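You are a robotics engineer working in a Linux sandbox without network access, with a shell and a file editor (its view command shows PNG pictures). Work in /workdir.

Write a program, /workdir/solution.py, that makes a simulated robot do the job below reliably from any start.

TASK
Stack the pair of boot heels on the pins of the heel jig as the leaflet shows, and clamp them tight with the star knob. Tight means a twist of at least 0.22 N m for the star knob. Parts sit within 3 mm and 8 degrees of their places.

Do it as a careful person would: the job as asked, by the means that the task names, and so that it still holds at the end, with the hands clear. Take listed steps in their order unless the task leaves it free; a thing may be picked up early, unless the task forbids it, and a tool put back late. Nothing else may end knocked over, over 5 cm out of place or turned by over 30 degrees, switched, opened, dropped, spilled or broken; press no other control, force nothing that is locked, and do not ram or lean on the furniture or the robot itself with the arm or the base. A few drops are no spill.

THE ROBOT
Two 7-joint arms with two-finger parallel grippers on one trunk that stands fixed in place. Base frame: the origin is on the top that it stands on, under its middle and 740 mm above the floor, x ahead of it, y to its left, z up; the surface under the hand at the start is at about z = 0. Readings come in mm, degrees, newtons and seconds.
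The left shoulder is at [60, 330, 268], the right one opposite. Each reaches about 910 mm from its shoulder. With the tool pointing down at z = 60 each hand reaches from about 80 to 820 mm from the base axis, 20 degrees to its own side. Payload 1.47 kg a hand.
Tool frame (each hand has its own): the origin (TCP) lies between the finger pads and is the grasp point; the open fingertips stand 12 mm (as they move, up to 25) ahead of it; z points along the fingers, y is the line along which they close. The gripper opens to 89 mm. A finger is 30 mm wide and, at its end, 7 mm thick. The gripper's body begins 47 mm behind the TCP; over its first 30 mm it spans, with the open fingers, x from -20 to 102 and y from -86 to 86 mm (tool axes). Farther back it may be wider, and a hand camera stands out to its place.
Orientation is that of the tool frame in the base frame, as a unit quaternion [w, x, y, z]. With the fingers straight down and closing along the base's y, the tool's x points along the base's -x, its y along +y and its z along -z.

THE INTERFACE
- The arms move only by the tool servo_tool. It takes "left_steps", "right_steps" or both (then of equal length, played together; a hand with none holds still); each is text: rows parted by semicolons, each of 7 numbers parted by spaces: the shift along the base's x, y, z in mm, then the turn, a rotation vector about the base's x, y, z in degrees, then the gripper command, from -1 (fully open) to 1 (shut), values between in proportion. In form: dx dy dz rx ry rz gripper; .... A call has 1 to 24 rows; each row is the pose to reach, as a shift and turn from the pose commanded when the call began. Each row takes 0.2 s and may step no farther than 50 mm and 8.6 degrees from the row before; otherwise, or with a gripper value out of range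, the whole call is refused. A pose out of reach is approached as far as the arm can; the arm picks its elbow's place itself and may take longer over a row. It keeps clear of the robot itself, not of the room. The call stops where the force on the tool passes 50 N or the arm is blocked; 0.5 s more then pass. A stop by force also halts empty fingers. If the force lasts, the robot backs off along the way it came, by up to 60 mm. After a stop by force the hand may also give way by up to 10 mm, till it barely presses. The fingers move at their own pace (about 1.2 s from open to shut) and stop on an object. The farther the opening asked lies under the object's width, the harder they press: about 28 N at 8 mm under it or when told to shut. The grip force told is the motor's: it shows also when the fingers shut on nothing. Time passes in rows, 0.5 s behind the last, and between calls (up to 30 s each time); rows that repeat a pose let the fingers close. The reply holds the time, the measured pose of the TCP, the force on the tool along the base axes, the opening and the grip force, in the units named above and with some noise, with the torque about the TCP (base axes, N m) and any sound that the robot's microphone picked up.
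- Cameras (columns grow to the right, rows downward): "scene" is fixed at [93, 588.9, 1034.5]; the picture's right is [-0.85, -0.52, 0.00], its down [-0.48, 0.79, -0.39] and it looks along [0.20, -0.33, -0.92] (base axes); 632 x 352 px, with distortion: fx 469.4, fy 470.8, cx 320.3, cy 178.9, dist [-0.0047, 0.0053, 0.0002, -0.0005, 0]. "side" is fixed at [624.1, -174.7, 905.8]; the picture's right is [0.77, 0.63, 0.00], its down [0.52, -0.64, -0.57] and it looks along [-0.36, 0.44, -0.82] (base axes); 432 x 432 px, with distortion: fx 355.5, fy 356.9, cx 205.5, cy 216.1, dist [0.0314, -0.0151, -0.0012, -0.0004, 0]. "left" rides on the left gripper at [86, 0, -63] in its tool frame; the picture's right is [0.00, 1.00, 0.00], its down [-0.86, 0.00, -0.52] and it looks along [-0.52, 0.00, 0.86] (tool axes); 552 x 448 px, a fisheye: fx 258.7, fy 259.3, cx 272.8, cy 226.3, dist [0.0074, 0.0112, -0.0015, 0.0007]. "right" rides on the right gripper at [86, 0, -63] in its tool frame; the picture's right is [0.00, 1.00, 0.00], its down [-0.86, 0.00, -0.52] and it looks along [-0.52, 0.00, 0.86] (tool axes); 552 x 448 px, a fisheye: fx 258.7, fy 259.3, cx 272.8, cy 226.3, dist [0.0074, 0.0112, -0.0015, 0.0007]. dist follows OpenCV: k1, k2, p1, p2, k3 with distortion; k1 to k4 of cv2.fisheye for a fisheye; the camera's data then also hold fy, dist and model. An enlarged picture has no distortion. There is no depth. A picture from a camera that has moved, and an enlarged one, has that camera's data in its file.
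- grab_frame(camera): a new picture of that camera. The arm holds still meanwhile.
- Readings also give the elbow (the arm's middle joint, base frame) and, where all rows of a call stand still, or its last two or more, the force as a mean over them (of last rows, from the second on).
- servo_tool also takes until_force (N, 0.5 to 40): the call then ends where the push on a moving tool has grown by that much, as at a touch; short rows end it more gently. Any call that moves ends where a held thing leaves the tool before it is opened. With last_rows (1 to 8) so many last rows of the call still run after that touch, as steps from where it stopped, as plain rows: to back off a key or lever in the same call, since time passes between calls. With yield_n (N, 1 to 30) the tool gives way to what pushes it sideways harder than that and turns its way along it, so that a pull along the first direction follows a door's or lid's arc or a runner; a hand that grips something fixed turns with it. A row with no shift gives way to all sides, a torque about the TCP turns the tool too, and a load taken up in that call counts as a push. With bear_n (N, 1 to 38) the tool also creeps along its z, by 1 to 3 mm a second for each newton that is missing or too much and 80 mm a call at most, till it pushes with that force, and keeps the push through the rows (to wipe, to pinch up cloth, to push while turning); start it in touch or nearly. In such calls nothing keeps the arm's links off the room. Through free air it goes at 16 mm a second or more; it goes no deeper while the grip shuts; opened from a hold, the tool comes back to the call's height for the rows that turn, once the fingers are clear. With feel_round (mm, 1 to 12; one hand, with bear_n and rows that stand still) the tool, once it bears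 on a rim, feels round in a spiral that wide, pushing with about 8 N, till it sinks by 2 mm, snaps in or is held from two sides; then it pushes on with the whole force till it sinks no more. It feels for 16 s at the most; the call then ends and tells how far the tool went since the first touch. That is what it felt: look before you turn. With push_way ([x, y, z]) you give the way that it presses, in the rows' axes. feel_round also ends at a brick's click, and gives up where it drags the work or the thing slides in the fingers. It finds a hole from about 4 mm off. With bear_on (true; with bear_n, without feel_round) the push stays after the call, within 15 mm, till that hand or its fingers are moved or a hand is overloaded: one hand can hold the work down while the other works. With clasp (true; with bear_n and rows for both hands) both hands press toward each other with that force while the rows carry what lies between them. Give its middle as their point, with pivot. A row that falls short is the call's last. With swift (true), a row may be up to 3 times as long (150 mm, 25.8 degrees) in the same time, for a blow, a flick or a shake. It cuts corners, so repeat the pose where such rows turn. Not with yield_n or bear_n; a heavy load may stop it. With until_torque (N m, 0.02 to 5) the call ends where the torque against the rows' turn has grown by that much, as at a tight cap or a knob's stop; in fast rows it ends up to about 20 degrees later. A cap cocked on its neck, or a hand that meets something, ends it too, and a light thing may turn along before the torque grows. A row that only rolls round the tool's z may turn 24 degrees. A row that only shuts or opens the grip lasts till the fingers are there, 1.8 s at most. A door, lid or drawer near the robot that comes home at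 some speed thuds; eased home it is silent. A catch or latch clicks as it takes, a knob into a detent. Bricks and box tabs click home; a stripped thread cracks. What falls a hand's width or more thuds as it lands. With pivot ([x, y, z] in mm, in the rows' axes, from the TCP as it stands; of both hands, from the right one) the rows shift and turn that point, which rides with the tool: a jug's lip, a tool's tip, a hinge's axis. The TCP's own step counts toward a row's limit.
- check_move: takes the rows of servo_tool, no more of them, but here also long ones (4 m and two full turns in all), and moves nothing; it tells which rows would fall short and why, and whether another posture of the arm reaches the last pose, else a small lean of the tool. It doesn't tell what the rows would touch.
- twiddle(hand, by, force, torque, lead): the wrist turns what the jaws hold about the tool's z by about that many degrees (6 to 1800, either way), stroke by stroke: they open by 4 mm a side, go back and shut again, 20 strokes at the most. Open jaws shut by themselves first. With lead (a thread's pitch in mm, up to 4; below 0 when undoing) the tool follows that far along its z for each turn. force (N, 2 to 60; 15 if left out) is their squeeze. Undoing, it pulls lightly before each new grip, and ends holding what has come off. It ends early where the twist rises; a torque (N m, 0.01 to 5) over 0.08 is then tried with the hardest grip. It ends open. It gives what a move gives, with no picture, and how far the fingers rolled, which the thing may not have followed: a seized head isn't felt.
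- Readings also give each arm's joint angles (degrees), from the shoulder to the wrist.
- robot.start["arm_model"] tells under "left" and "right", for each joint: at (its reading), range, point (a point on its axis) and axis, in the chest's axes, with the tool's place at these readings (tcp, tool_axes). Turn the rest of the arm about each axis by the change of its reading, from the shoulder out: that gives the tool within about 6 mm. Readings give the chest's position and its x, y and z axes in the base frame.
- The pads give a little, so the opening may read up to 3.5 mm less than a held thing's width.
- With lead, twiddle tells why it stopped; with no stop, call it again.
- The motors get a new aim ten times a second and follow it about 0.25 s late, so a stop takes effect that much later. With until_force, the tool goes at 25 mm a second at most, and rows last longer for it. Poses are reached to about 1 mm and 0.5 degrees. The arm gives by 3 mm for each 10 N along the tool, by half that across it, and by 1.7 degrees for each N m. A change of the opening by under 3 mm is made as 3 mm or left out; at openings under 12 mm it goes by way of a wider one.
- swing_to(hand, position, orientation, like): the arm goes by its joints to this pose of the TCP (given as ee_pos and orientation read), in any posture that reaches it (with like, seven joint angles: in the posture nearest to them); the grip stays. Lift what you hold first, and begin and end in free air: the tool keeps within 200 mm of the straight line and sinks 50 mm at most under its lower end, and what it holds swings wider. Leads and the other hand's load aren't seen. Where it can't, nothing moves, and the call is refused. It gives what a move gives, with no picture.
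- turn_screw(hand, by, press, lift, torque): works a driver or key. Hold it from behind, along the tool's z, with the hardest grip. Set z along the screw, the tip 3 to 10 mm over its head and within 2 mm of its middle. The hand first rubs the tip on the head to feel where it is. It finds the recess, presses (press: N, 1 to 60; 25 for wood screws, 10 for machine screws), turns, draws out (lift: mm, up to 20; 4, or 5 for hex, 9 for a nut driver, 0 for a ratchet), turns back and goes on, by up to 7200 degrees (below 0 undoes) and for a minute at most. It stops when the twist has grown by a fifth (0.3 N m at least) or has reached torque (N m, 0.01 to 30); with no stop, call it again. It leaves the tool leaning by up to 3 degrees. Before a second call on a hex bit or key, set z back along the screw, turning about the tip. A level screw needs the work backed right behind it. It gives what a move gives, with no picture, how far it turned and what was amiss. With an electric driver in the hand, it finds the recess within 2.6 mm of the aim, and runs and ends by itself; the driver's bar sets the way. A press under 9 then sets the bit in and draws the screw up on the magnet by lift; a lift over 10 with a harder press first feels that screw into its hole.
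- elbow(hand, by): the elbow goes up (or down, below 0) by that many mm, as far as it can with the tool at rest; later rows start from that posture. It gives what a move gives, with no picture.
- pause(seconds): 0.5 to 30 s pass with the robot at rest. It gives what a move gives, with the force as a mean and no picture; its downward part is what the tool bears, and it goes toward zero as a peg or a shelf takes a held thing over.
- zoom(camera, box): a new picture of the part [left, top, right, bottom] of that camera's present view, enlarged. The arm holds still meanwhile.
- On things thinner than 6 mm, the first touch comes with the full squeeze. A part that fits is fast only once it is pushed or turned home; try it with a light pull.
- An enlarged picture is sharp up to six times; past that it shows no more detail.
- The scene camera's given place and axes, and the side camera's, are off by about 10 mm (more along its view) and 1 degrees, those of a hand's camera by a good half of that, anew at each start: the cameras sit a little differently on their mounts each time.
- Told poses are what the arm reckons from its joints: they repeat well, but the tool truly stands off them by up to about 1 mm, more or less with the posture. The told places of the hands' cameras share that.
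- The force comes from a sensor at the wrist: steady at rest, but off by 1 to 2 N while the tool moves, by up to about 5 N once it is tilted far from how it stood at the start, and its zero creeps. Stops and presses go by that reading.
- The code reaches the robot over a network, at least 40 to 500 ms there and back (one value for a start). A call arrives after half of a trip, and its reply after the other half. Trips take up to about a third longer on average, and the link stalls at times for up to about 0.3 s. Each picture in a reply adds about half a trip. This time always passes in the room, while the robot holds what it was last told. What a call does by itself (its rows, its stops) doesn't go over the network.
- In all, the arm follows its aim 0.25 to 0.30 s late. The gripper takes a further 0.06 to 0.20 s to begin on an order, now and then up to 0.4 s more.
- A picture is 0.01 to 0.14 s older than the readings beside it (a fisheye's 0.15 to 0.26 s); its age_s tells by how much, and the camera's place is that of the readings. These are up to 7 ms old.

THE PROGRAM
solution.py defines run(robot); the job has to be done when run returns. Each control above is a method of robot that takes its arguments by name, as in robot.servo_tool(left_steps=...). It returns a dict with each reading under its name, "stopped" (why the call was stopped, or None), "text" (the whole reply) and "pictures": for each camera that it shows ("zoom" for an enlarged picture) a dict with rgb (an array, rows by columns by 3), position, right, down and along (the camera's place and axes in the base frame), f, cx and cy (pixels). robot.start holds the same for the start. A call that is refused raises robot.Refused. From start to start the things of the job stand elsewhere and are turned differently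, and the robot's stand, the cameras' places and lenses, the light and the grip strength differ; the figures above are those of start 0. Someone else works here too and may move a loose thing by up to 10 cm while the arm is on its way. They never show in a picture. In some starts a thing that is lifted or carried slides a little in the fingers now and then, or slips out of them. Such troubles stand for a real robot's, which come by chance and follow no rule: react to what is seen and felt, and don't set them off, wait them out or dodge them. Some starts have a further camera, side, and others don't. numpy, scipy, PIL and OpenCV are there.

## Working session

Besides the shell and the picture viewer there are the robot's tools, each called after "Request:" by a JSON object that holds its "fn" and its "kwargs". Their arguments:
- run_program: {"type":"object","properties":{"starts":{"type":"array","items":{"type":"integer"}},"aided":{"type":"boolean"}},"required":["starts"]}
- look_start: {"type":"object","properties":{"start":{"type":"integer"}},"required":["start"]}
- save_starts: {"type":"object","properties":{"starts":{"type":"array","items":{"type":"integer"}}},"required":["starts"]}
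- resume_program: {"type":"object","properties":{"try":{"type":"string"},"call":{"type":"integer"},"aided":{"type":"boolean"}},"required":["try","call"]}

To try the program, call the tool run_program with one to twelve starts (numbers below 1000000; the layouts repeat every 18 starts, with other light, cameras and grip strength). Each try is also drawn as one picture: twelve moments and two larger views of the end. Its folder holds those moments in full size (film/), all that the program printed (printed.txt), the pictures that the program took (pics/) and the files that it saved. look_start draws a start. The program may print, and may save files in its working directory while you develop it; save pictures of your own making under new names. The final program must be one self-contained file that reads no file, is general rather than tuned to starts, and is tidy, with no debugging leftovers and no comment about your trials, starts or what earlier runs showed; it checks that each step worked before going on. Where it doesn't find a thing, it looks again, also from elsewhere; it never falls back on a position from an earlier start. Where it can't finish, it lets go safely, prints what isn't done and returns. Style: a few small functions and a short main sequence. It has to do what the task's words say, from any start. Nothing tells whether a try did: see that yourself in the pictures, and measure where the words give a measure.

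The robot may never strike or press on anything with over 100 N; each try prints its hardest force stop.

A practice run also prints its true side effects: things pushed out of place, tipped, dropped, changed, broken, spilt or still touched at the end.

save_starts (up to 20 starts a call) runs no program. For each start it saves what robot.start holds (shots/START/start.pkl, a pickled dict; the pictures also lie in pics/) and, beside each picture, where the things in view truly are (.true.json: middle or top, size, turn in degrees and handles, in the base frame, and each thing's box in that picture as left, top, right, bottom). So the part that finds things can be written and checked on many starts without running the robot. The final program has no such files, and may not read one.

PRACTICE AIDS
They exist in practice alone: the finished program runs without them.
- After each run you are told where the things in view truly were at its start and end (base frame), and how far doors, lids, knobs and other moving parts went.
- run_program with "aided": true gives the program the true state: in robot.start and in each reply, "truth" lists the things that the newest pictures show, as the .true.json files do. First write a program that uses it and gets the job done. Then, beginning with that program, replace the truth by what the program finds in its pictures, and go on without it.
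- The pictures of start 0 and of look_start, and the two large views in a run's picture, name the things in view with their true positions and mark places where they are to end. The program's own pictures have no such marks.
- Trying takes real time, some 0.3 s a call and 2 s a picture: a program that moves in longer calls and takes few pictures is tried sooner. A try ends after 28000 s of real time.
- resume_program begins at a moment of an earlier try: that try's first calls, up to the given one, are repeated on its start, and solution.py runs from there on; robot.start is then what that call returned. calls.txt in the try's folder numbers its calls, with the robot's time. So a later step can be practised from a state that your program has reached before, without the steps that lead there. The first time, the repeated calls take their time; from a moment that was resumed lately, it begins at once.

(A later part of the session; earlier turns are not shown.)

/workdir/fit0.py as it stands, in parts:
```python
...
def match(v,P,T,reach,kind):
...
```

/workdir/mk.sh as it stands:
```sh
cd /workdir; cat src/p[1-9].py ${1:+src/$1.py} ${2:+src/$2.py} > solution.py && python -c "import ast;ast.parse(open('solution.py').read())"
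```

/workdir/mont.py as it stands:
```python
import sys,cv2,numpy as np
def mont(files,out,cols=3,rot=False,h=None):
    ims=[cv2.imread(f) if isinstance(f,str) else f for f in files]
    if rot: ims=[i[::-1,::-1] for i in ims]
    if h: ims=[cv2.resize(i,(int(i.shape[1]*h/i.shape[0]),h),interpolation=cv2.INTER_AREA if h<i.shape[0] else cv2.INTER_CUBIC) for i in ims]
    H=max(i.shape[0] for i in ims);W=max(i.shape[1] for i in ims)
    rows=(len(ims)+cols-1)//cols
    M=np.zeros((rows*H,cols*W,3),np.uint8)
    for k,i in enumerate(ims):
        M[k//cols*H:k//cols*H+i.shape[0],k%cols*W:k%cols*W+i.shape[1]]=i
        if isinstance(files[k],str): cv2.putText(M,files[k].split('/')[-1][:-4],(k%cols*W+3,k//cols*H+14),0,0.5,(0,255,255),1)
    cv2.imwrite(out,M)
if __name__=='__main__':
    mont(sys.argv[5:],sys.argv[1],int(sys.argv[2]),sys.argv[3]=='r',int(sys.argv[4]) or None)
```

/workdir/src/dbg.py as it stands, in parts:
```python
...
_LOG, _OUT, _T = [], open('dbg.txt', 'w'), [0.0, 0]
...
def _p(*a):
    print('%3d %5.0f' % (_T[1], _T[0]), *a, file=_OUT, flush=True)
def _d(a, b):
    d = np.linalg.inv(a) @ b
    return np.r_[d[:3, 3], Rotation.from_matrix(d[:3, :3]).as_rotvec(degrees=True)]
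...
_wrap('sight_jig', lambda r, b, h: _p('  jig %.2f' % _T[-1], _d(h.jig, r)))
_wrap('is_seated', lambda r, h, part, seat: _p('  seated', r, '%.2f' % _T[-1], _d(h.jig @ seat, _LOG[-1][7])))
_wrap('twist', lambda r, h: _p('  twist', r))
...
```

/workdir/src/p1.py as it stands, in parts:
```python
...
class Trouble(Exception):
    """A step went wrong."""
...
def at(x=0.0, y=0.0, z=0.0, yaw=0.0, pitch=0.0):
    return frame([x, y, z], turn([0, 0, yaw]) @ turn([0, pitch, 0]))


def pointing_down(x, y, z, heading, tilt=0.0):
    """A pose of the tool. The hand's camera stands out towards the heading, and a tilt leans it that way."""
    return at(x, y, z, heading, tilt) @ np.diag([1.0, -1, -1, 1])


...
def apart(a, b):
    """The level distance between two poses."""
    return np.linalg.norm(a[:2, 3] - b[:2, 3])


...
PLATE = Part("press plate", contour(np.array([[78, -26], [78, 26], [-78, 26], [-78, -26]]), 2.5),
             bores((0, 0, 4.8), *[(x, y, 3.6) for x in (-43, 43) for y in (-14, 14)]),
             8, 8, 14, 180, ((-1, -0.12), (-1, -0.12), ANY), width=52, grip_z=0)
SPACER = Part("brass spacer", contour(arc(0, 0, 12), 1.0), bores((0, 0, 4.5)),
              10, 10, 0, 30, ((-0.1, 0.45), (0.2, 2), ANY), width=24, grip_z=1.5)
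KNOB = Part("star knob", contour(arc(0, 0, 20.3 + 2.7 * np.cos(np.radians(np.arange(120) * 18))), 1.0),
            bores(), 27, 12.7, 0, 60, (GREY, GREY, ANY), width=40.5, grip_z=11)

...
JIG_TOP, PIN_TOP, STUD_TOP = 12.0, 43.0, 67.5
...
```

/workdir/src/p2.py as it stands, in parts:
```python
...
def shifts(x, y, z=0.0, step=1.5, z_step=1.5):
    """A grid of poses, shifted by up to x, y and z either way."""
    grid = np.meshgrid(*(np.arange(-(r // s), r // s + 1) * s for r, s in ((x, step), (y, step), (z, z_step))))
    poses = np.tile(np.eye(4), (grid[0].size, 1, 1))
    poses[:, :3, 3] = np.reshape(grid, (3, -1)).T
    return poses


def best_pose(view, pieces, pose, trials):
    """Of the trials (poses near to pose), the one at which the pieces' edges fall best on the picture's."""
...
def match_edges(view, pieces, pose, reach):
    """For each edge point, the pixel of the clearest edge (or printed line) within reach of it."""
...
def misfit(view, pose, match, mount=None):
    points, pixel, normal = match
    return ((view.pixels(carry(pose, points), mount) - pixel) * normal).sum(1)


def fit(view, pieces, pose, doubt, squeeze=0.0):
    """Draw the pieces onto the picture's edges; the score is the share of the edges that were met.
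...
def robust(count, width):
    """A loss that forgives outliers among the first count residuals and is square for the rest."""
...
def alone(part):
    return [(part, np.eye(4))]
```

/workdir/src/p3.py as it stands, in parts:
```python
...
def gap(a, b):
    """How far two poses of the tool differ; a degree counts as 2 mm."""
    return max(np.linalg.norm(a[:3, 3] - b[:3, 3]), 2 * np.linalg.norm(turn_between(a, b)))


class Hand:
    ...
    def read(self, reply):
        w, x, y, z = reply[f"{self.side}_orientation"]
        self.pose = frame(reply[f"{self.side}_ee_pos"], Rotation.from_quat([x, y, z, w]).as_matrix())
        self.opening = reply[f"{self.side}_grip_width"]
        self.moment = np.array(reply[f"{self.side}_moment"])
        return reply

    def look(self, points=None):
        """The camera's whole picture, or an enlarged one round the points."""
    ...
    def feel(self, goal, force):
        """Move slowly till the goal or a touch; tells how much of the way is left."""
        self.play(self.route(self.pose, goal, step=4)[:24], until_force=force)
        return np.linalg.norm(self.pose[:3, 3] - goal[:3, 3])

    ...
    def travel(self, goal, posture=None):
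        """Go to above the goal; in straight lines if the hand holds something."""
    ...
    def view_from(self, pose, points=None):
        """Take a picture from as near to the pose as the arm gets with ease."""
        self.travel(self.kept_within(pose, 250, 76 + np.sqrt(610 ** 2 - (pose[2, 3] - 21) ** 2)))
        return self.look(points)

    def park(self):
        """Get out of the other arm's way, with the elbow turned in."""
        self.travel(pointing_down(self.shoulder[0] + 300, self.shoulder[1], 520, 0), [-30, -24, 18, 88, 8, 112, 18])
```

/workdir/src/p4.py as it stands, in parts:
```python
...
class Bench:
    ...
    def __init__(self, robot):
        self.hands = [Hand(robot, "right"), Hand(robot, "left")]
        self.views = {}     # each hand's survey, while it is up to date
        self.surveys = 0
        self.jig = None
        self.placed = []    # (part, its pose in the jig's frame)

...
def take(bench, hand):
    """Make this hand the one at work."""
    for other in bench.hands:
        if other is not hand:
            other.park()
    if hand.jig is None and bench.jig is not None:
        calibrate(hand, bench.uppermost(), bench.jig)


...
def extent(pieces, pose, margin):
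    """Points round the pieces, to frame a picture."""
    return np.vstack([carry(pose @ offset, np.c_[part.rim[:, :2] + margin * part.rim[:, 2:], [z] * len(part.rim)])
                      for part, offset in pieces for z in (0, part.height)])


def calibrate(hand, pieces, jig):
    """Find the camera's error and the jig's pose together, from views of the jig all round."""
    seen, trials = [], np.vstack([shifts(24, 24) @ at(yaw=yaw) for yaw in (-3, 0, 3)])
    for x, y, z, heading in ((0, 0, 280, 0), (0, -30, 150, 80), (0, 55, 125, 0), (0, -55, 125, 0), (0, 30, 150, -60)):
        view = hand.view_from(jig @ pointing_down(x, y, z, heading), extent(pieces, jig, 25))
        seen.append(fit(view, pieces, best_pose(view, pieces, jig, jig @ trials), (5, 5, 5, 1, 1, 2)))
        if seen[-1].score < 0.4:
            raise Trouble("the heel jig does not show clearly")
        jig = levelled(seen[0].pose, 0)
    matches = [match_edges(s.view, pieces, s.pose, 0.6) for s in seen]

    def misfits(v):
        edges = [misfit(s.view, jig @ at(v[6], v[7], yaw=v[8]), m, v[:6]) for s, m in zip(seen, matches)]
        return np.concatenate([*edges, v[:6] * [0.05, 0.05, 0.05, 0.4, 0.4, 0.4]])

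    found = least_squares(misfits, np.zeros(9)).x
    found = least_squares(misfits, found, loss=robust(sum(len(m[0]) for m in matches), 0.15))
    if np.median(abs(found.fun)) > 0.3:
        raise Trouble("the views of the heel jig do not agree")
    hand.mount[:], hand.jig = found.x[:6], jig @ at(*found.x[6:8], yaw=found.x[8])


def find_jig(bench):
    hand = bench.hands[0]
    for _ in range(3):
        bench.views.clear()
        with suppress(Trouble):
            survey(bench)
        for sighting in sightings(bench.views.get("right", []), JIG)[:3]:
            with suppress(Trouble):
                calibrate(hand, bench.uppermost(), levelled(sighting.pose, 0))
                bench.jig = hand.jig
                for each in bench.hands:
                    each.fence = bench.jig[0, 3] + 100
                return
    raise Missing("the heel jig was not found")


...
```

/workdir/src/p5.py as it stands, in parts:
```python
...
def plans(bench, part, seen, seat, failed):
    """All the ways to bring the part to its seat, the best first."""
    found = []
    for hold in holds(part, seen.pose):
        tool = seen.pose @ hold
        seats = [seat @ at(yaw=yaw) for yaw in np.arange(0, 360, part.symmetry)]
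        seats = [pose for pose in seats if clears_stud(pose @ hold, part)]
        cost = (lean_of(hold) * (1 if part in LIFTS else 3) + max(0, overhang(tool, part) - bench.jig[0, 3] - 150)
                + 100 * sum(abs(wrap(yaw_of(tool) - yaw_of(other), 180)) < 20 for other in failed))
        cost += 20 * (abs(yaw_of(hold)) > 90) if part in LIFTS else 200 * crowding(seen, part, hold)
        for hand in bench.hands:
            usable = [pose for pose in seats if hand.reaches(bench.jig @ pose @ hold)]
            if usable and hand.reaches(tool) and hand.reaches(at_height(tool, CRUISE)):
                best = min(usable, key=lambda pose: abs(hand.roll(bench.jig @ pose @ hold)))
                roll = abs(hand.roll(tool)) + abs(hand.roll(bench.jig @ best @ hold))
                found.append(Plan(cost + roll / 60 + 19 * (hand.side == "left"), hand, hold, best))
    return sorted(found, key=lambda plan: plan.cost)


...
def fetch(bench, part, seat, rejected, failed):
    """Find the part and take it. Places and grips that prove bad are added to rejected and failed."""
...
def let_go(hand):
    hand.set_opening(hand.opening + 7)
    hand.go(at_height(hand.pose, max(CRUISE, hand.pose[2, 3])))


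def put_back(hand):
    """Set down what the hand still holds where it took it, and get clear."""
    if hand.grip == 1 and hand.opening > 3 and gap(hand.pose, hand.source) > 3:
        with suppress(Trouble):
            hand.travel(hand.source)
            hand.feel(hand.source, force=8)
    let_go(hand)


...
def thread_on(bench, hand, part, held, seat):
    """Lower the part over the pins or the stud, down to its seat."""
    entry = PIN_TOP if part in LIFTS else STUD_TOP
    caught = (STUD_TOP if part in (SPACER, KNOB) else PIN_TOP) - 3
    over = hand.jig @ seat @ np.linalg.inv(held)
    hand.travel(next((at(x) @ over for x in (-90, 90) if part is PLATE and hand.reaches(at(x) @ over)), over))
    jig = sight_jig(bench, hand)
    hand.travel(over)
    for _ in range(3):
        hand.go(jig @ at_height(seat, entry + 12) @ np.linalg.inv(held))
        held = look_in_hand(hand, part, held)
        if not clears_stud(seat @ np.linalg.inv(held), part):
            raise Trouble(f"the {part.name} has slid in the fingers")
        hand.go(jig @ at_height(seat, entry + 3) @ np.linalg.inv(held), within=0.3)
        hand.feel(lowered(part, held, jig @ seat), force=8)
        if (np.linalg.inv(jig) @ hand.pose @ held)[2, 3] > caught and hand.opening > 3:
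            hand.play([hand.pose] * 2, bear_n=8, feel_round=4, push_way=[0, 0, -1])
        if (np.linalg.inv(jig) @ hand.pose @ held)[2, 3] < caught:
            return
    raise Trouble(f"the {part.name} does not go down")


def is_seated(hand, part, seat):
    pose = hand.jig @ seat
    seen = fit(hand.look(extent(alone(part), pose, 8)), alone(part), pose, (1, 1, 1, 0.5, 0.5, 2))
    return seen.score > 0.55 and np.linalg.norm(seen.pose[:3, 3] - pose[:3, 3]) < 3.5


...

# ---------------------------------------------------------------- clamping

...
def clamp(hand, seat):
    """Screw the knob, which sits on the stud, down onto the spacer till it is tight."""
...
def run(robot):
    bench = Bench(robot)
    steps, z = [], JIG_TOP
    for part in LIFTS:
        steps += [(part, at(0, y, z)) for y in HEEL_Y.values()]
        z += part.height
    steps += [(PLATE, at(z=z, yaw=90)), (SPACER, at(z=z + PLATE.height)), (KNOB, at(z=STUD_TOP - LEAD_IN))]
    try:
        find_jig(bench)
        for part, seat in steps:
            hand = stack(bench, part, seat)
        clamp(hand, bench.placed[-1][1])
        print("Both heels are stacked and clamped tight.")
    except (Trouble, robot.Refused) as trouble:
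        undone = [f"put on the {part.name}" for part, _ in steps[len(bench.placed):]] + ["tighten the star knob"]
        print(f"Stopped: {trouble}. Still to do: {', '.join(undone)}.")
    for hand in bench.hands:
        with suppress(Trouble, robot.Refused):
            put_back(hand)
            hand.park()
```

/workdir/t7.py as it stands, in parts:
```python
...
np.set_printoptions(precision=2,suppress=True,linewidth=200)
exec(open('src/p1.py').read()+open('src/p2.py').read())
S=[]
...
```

```bash
cd /workdir && sed -n '/FIND press/,$p' runs/022_start0/dbg.txt | cut -c1-130 | head -30; sed -n '/FIND press/,$p' runs/022_start10/dbg.txt | cut -c1-130 | head -40; sed -n 298,312p runs/022_start0/calls.txt; ls runs/022_start0/*.jpg | tail -5;  ls runs/022_start10/*.jpg | tail -7; ls runs/022_start1/*.jpg | head -16; ls runs/022_start0/pics/*.png | tail -42 | head -8
```

```text
289   355 FIND press plate 1.02 [428.   124.48  14.  ] 59
291   359   plan right cost 21 head 59 tilt 0 seat 90
296   365   exam 0.92 [428.47 123.99  13.38] [-0.18 -0.66 -0.62  0.01  0.    0.4 ]
299   368   exam 0.96 [428.03 123.98  13.03] [-0.23  0.38 -0.34 -0.01  0.14  0.01]
304   374   feel left [-0.03  0.92 -0.02] F [-0.1  0.1  0.3]
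305   376   grasp w 51.9
306   377     stopped: stopped in row 4 (right hand): the held thing left the tool; the commanded pose is now the measured one
306   377   !! thread_on the right arm stopped: stopped in row 4 (right hand): the held thing left the tool; the commanded pose is
309   385     stopped: stopped in row 21 (right hand): the force on the tool changed by as much as was asked; the commanded pose n
309   385   feel left [-0.1  1.7  6. ] F [-0.8  0.7  1.3]
323   405 survey ['right']
323   405 FIND press plate 0.92 [428.   131.21  14.  ] 66
324   405   plan right cost 34 head 66 tilt 0 seat 90
329   414   !! examine the press plate is not where it was seen
329   414   !! fetch the press plate is not where it was seen
342   434 survey ['right']
349   446 survey ['right', 'left']
360   465 survey ['right']
367   477 survey ['right', 'left']
378   496 survey ['right']
385   508 survey ['right', 'left']
396   528 survey ['right']
396   528   !! find the press plate was not found
396   528   !! fetch the press plate was not found
399   535 END max left elbow 386.1
279   325 FIND press plate 0.94 [438.    35.34  14.  ] 88
280   325   plan right cost 17 head 88 tilt 0 seat 90
285   332   exam 0.94 [437.03  32.66  12.97] [-2.71  0.86 -1.03 -0.02  0.05  0.41]
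289   336   exam 0.95 [437.1   33.45  13.58] [ 0.8  -0.04  0.61 -0.11  0.09  0.01]
292   339   feel left [-0.2  -0.05 -0.32] F [ 0.4  0.7 -0.1]
293   341   grasp w 52.0
298   347   jig 0.81 [ 0.45 -0.27 -0.99  0.    0.   -0.23]
302   350   inhand 0.91 [-0.06 -0.54 -4.27 -0.21  0.2   0.32] w 52.0
305   354     stopped: stopped in row 2 (right hand): the held thing left the tool; the commanded pose is now the measured one
305   354   !! thread_on the right arm stopped: stopped in row 2 (right hand): the held thing left the tool; the commanded pose is
309   362   feel left [0.  0.4 2. ] F [-0.7  0.1  2.5]
324   385 survey ['right']
324   385 FIND press plate 0.74 [320.   -14.05  14.  ] 90
325   385   plan right cost 37 head 90 tilt 0 seat 90
329   393   !! examine the press plate is not where it was seen
329   393   !! fetch the press plate is not where it was seen
341   412 survey ['right']
346   422 survey ['right', 'left']
357   441 survey ['right']
362   451 survey ['right', 'left']
373   469 survey ['right']
378   480 survey ['right', 'left']
389   499 survey ['right']
389   499 FIND press plate 0.68 [309.72 -36.37  -6.58] 90
390   499   plan right cost 67 head 90 tilt 0 seat 90
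394   506   !! examine the press plate is not where it was seen
394   506   !! fetch the press plate is not where it was seen
406   524 survey ['right']
411   534 survey ['right', 'left']
422   554 survey ['right']
427   564 survey ['right', 'left']
438   583 survey ['right']
438   583 FIND press plate 0.62 [312.    21.89  14.  ] 90
439   583   plan right cost 83 head 90 tilt 0 seat 90
443   590   !! examine the press plate is not where it was seen
443   590   !! fetch the press plate is not where it was seen
455   610 survey ['right']
460   620 survey ['right', 'left']
471   639 survey ['right']
476   650 survey ['right', 'left']
298 368.0 s pause
299 368.1 s zoom
300 369.3 s servo_tool
301 370.3 s servo_tool
302 371.4 s servo_tool
303 372.5 s servo_tool
304 374.1 s servo_tool
305 375.8 s servo_tool
306 377.4 s servo_tool
307 378.5 s servo_tool
308 379.6 s servo_tool
309 384.7 s servo_tool
310 385.9 s servo_tool
311 387.4 s servo_tool
312 388.7 s servo_tool
runs/022_start0/fit_280.jpg
runs/022_start0/fit_289.jpg
runs/022_start0/fit_296.jpg
runs/022_start0/fit_299.jpg
runs/022_start0/fit_329.jpg
runs/022_start10/fit_285.jpg
runs/022_start10/fit_289.jpg
runs/022_start10/fit_298.jpg
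runs/022_start10/fit_302.jpg
runs/022_start10/fit_329.jpg
runs/022_start10/fit_394.jpg
runs/022_start10/fit_443.jpg
runs/022_start1/fit_014.jpg
runs/022_start1/fit_017.jpg
runs/022_start1/fit_020.jpg
runs/022_start1/fit_023.jpg
runs/022_start1/fit_026.jpg
runs/022_start1/fit_031.jpg
runs/022_start1/fit_035.jpg
runs/022_start1/fit_042.jpg
runs/022_start1/fit_045.jpg
runs/022_start1/fit_054.jpg
runs/022_start1/fit_058.jpg
runs/022_start1/fit_061.jpg
runs/022_start1/fit_064.jpg
runs/022_start1/fit_067.jpg
runs/022_start1/fit_084.jpg
runs/022_start1/fit_087.jpg
runs/022_start0/pics/304_zoom.png
runs/022_start0/pics/307_zoom.png
runs/022_start0/pics/315_zoom.png
runs/022_start0/pics/318_zoom.png
runs/022_start0/pics/327_zoom.png
runs/022_start0/pics/335_zoom.png
runs/022_start0/pics/338_zoom.png
runs/022_start0/pics/355_right.png
```

```bash
cd /workdir/runs && python ../mont.py ../v/a.png 4 n 370 022_start0/fit_299.jpg 022_start0/fit_329.jpg 022_start10/fit_302.jpg 022_start10/fit_329.jpg 022_start1/fit_058.jpg 022_start1/fit_061.jpg 022_start1/fit_064.jpg 022_start1/fit_067.jpg 022_start1/fit_{165,168,171,174}.jpg
```

```text
(no output)
```

View /workdir/v/a.png

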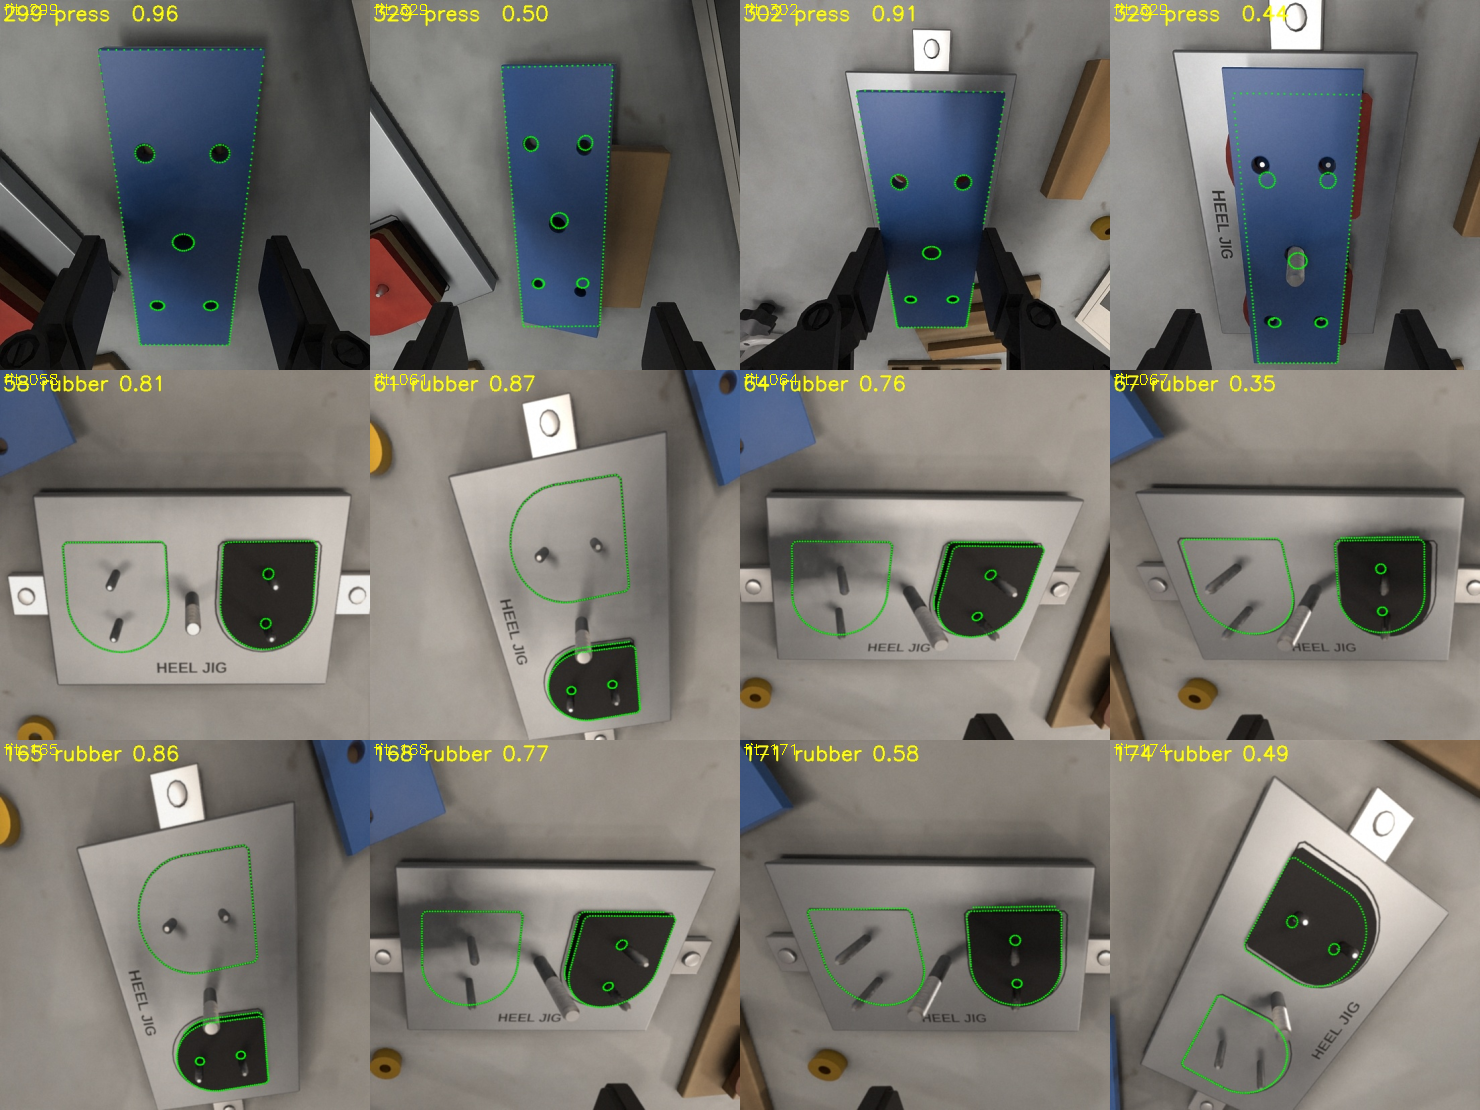

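```bash
cd /workdir && cat > slides.py <<'E'
import sys,glob,re,numpy as np
for d in sorted(sum([glob.glob(f'runs/{a}_start*') for a in sys.argv[1:]],[])):
    part=None
    for l in open(d+'/dbg.txt'):
        if 'FIND' in l: part=l.split()[3]
        if 'inhand' in l:
            v=np.array(re.search(r'\[(.*)\]',l).group(1).split(),float)
            if abs(v[2])>1.2 or abs(v[0])>2 or abs(v[3:]).max()>1.5 or float(l.split()[3])<0.75: print(d,part,l.strip())
        if 'left the tool' in l and '!!' not in l: print(d,part,l[:60].strip(),'LOST')
E
python slides.py 014 020 022; grep -A3 -B0 'inhand' runs/022_start{6,7,3,1}/dbg.txt | grep -A3 'w 5[12]\.[09]' | grep -E 'inhand|feel' | cut -c1-140
```

```text
runs/020_start8 press 279   415   inhand 0.84 [ 0.27 -1.5  -2.53 -0.02  0.19  0.07] w 52.0
runs/022_start0 press 306   377     stopped: stopped in row 4 (right hand): the he LOST
runs/022_start10 rubber 97   125   inhand 1.00 [-3.33 -0.56 -0.68 -0.21 -2.76  0.1 ] w 50.4
runs/022_start10 dark 125   157   inhand 0.98 [-4.02  0.17 -1.05  0.04 -1.8   0.29] w 52.8
runs/022_start10 dark 154   190   inhand 0.99 [-4.02  0.62 -1.03  0.34 -1.88  0.13] w 52.8
runs/022_start10 press 302   350   inhand 0.91 [-0.06 -0.54 -4.27 -0.21  0.2   0.32] w 52.0
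runs/022_start10 press 305   354     stopped: stopped in row 2 (right hand): the he LOST
runs/022_start3 pale 207   266   inhand 0.95 [-2.89  0.6  -0.86  0.02 -0.7   0.14] w 54.1
runs/022_start6 dark 138   180   inhand 0.98 [-4.79  0.67 -0.71 -0.08 -1.49  0.06] w 52.8
runs/022_start3/dbg.txt:296   369   inhand 0.87 [0.48 0.03 0.46 0.31 0.16 0.05] w 52.0
runs/022_start3/dbg.txt-301   376   feel left [-0.33 -0.66  0.28] F [ 0.4 -0.4 -0.6]
```

```bash
cd /workdir && python - <<'E'
s=open('src/p1.py').read()
s=s.replace("ANY), width=52, grip_z=0)","ANY), width=52, grip_z=-6)").replace("width=24, grip_z=1.5)","width=24, grip_z=1)").replace("width=40.5, grip_z=11)","width=40.5, grip_z=7)")
open('src/p1.py','w').write(s)

s=open('src/p4.py').read()
old=s[s.index('def calibrate'):s.index('def find_jig')]
new='''def reconcile(matches, jig):
    """The camera's error and the jig's pose that best suit all the matches (view, its matched edges)."""
    def misfits(v):
        edges = [misfit(view, jig @ at(v[6], v[7], yaw=v[8]), match, v[:6]) for view, match in matches]
        return np.concatenate([*edges, v[:6] * [0.05, 0.05, 0.05, 0.4, 0.4, 0.4]])

    found = least_squares(misfits, np.zeros(9)).x
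    found = least_squares(misfits, found, loss=robust(sum(len(match[0]) for _, match in matches), 0.15))
    if np.median(abs(found.fun)) > 0.3:
        raise Trouble("the views of the heel jig do not agree")
    return found.x[:6], jig @ at(*found.x[6:8], yaw=found.x[8])


def calibrate(hand, pieces, jig):
    """Find the camera's error and the jig's pose together, from views of the jig all round."""
    hand.mount[:] = 0
    matches, trials = [], np.vstack([shifts(24, 24, 8, z_step=8) @ at(yaw=yaw) for yaw in (-3, 0, 3)])
    for x, y, z, heading in ((0, 0, 280, 0), (0, -30, 150, 80), (0, 55, 125, 0), (0, -55, 125, 0), (0, 30, 150, -60)):
        view = hand.view_from(jig @ pointing_down(x, y, z, heading), extent(pieces, jig, 25))
        seen = fit(view, pieces, best_pose(view, pieces, jig, jig @ trials), (5, 5, 5, 1, 1, 2))
        if seen.score < 0.5:
            raise Trouble("the heel jig does not show clearly")
        matches.append((view, match_edges(view, pieces, seen.pose, 0.6)))
        hand.mount[:], jig = reconcile(matches, jig)
    hand.jig = jig


'''
s=s.replace(old,new)
open('src/p4.py','w').write(s)

s=open('src/p5.py').read()
s=s.replace('''    if hand.grip == 1 and hand.opening > 3 and gap(hand.pose, hand.source) > 3:
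        with suppress(Trouble):
            hand.travel(hand.source)
            hand.feel(hand.source, force=8)
    let_go(hand)
''','''    hand.read(hand.robot.pause(seconds=1.5))
    if hand.grip == 1 and hand.opening > 3 and gap(hand.pose, hand.source) > 3:
        with suppress(Trouble):
            hand.travel(hand.source)
            hand.feel(hand.source, force=8)
    let_go(hand)
''')
s=s.replace('''    caught = (STUD_TOP if part in (SPACER, KNOB) else PIN_TOP) - 3
''','''    caught = PIN_TOP + 4 if part is PLATE else entry - 3
''')
old=s[s.index('def is_seated'):s.index('# ---------------------------------------------------------------- clamping')]
new='''def is_seated(part, plan):
    hand, pose = plan.hand, plan.hand.jig @ plan.seat
    if apart(hand.pose, pose @ plan.hold) > 15:
        hand.travel(pose @ plan.hold)
    seen = fit(hand.look(extent(alone(part), pose, 8)), alone(part), pose, (1, 1, 1, 0.5, 0.5, 2))
    return seen.score > 0.6 and np.linalg.norm(seen.pose[:3, 3] - pose[:3, 3]) < 3


def stack(bench, part, seat):
    """Bring the part to its seat; after a mishap, look for it anew. Gives the plan that did it."""
    rejected, failed, plan = [], [], None
    for _ in range(8):
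        try:
            plan, held = fetch(bench, part, seat, rejected, failed)
            thread_on(bench, plan.hand, part, held, plan.seat)
            let_go(plan.hand)
        except Missing:
            raise
        except Trouble as trouble:
            print(f"Looking again: {trouble}.")
            put_back(bench.at_work)
        if plan and plan.hand is bench.at_work and is_seated(part, plan):
            bench.placed.append((part, plan.seat))
            return plan
        bench.views.clear()
    raise Trouble(f"the {part.name} could not be put in its place")


'''
s=s.replace(old,new)
s=s.replace('''            hand = stack(bench, part, seat)
        clamp(hand, bench.placed[-1][1])
''','''            plan = stack(bench, part, seat)
        clamp(plan.hand, plan.seat)
''')
s=s.replace('''    for hand in bench.hands:
        with suppress(Trouble, robot.Refused):
            put_back(hand)
            hand.park()
''','''    with suppress(Trouble, robot.Refused):
        put_back(bench.at_work)
        bench.at_work.park()
''')
open('src/p5.py','w').write(s)

s=open('src/p4.py').read()
s=s.replace('''        self.views = {}  ''','''        self.at_work = self.hands[1]
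        self.views = {}  ''')
s=s.replace('''    for other in bench.hands:
        if other is not hand:
            other.park()
''','''    if hand is not bench.at_work:
        bench.at_work.park()
        bench.at_work = hand
''')
open('src/p4.py','w').write(s)
s=open('src/dbg.py').read()
s=s.replace("lambda r, h, part, seat: _p('  seated', r, '%.2f' % _T[-1], _d(h.jig @ seat, _LOG[-1][7]))","lambda r, part, plan: _p('  seated', r, '%.2f' % _T[-1], _d(plan.hand.jig @ plan.seat, _LOG[-1][7]))")
open('src/dbg.py','w').write(s)
E
sh mk.sh dbg
```

```text
(no output)
```

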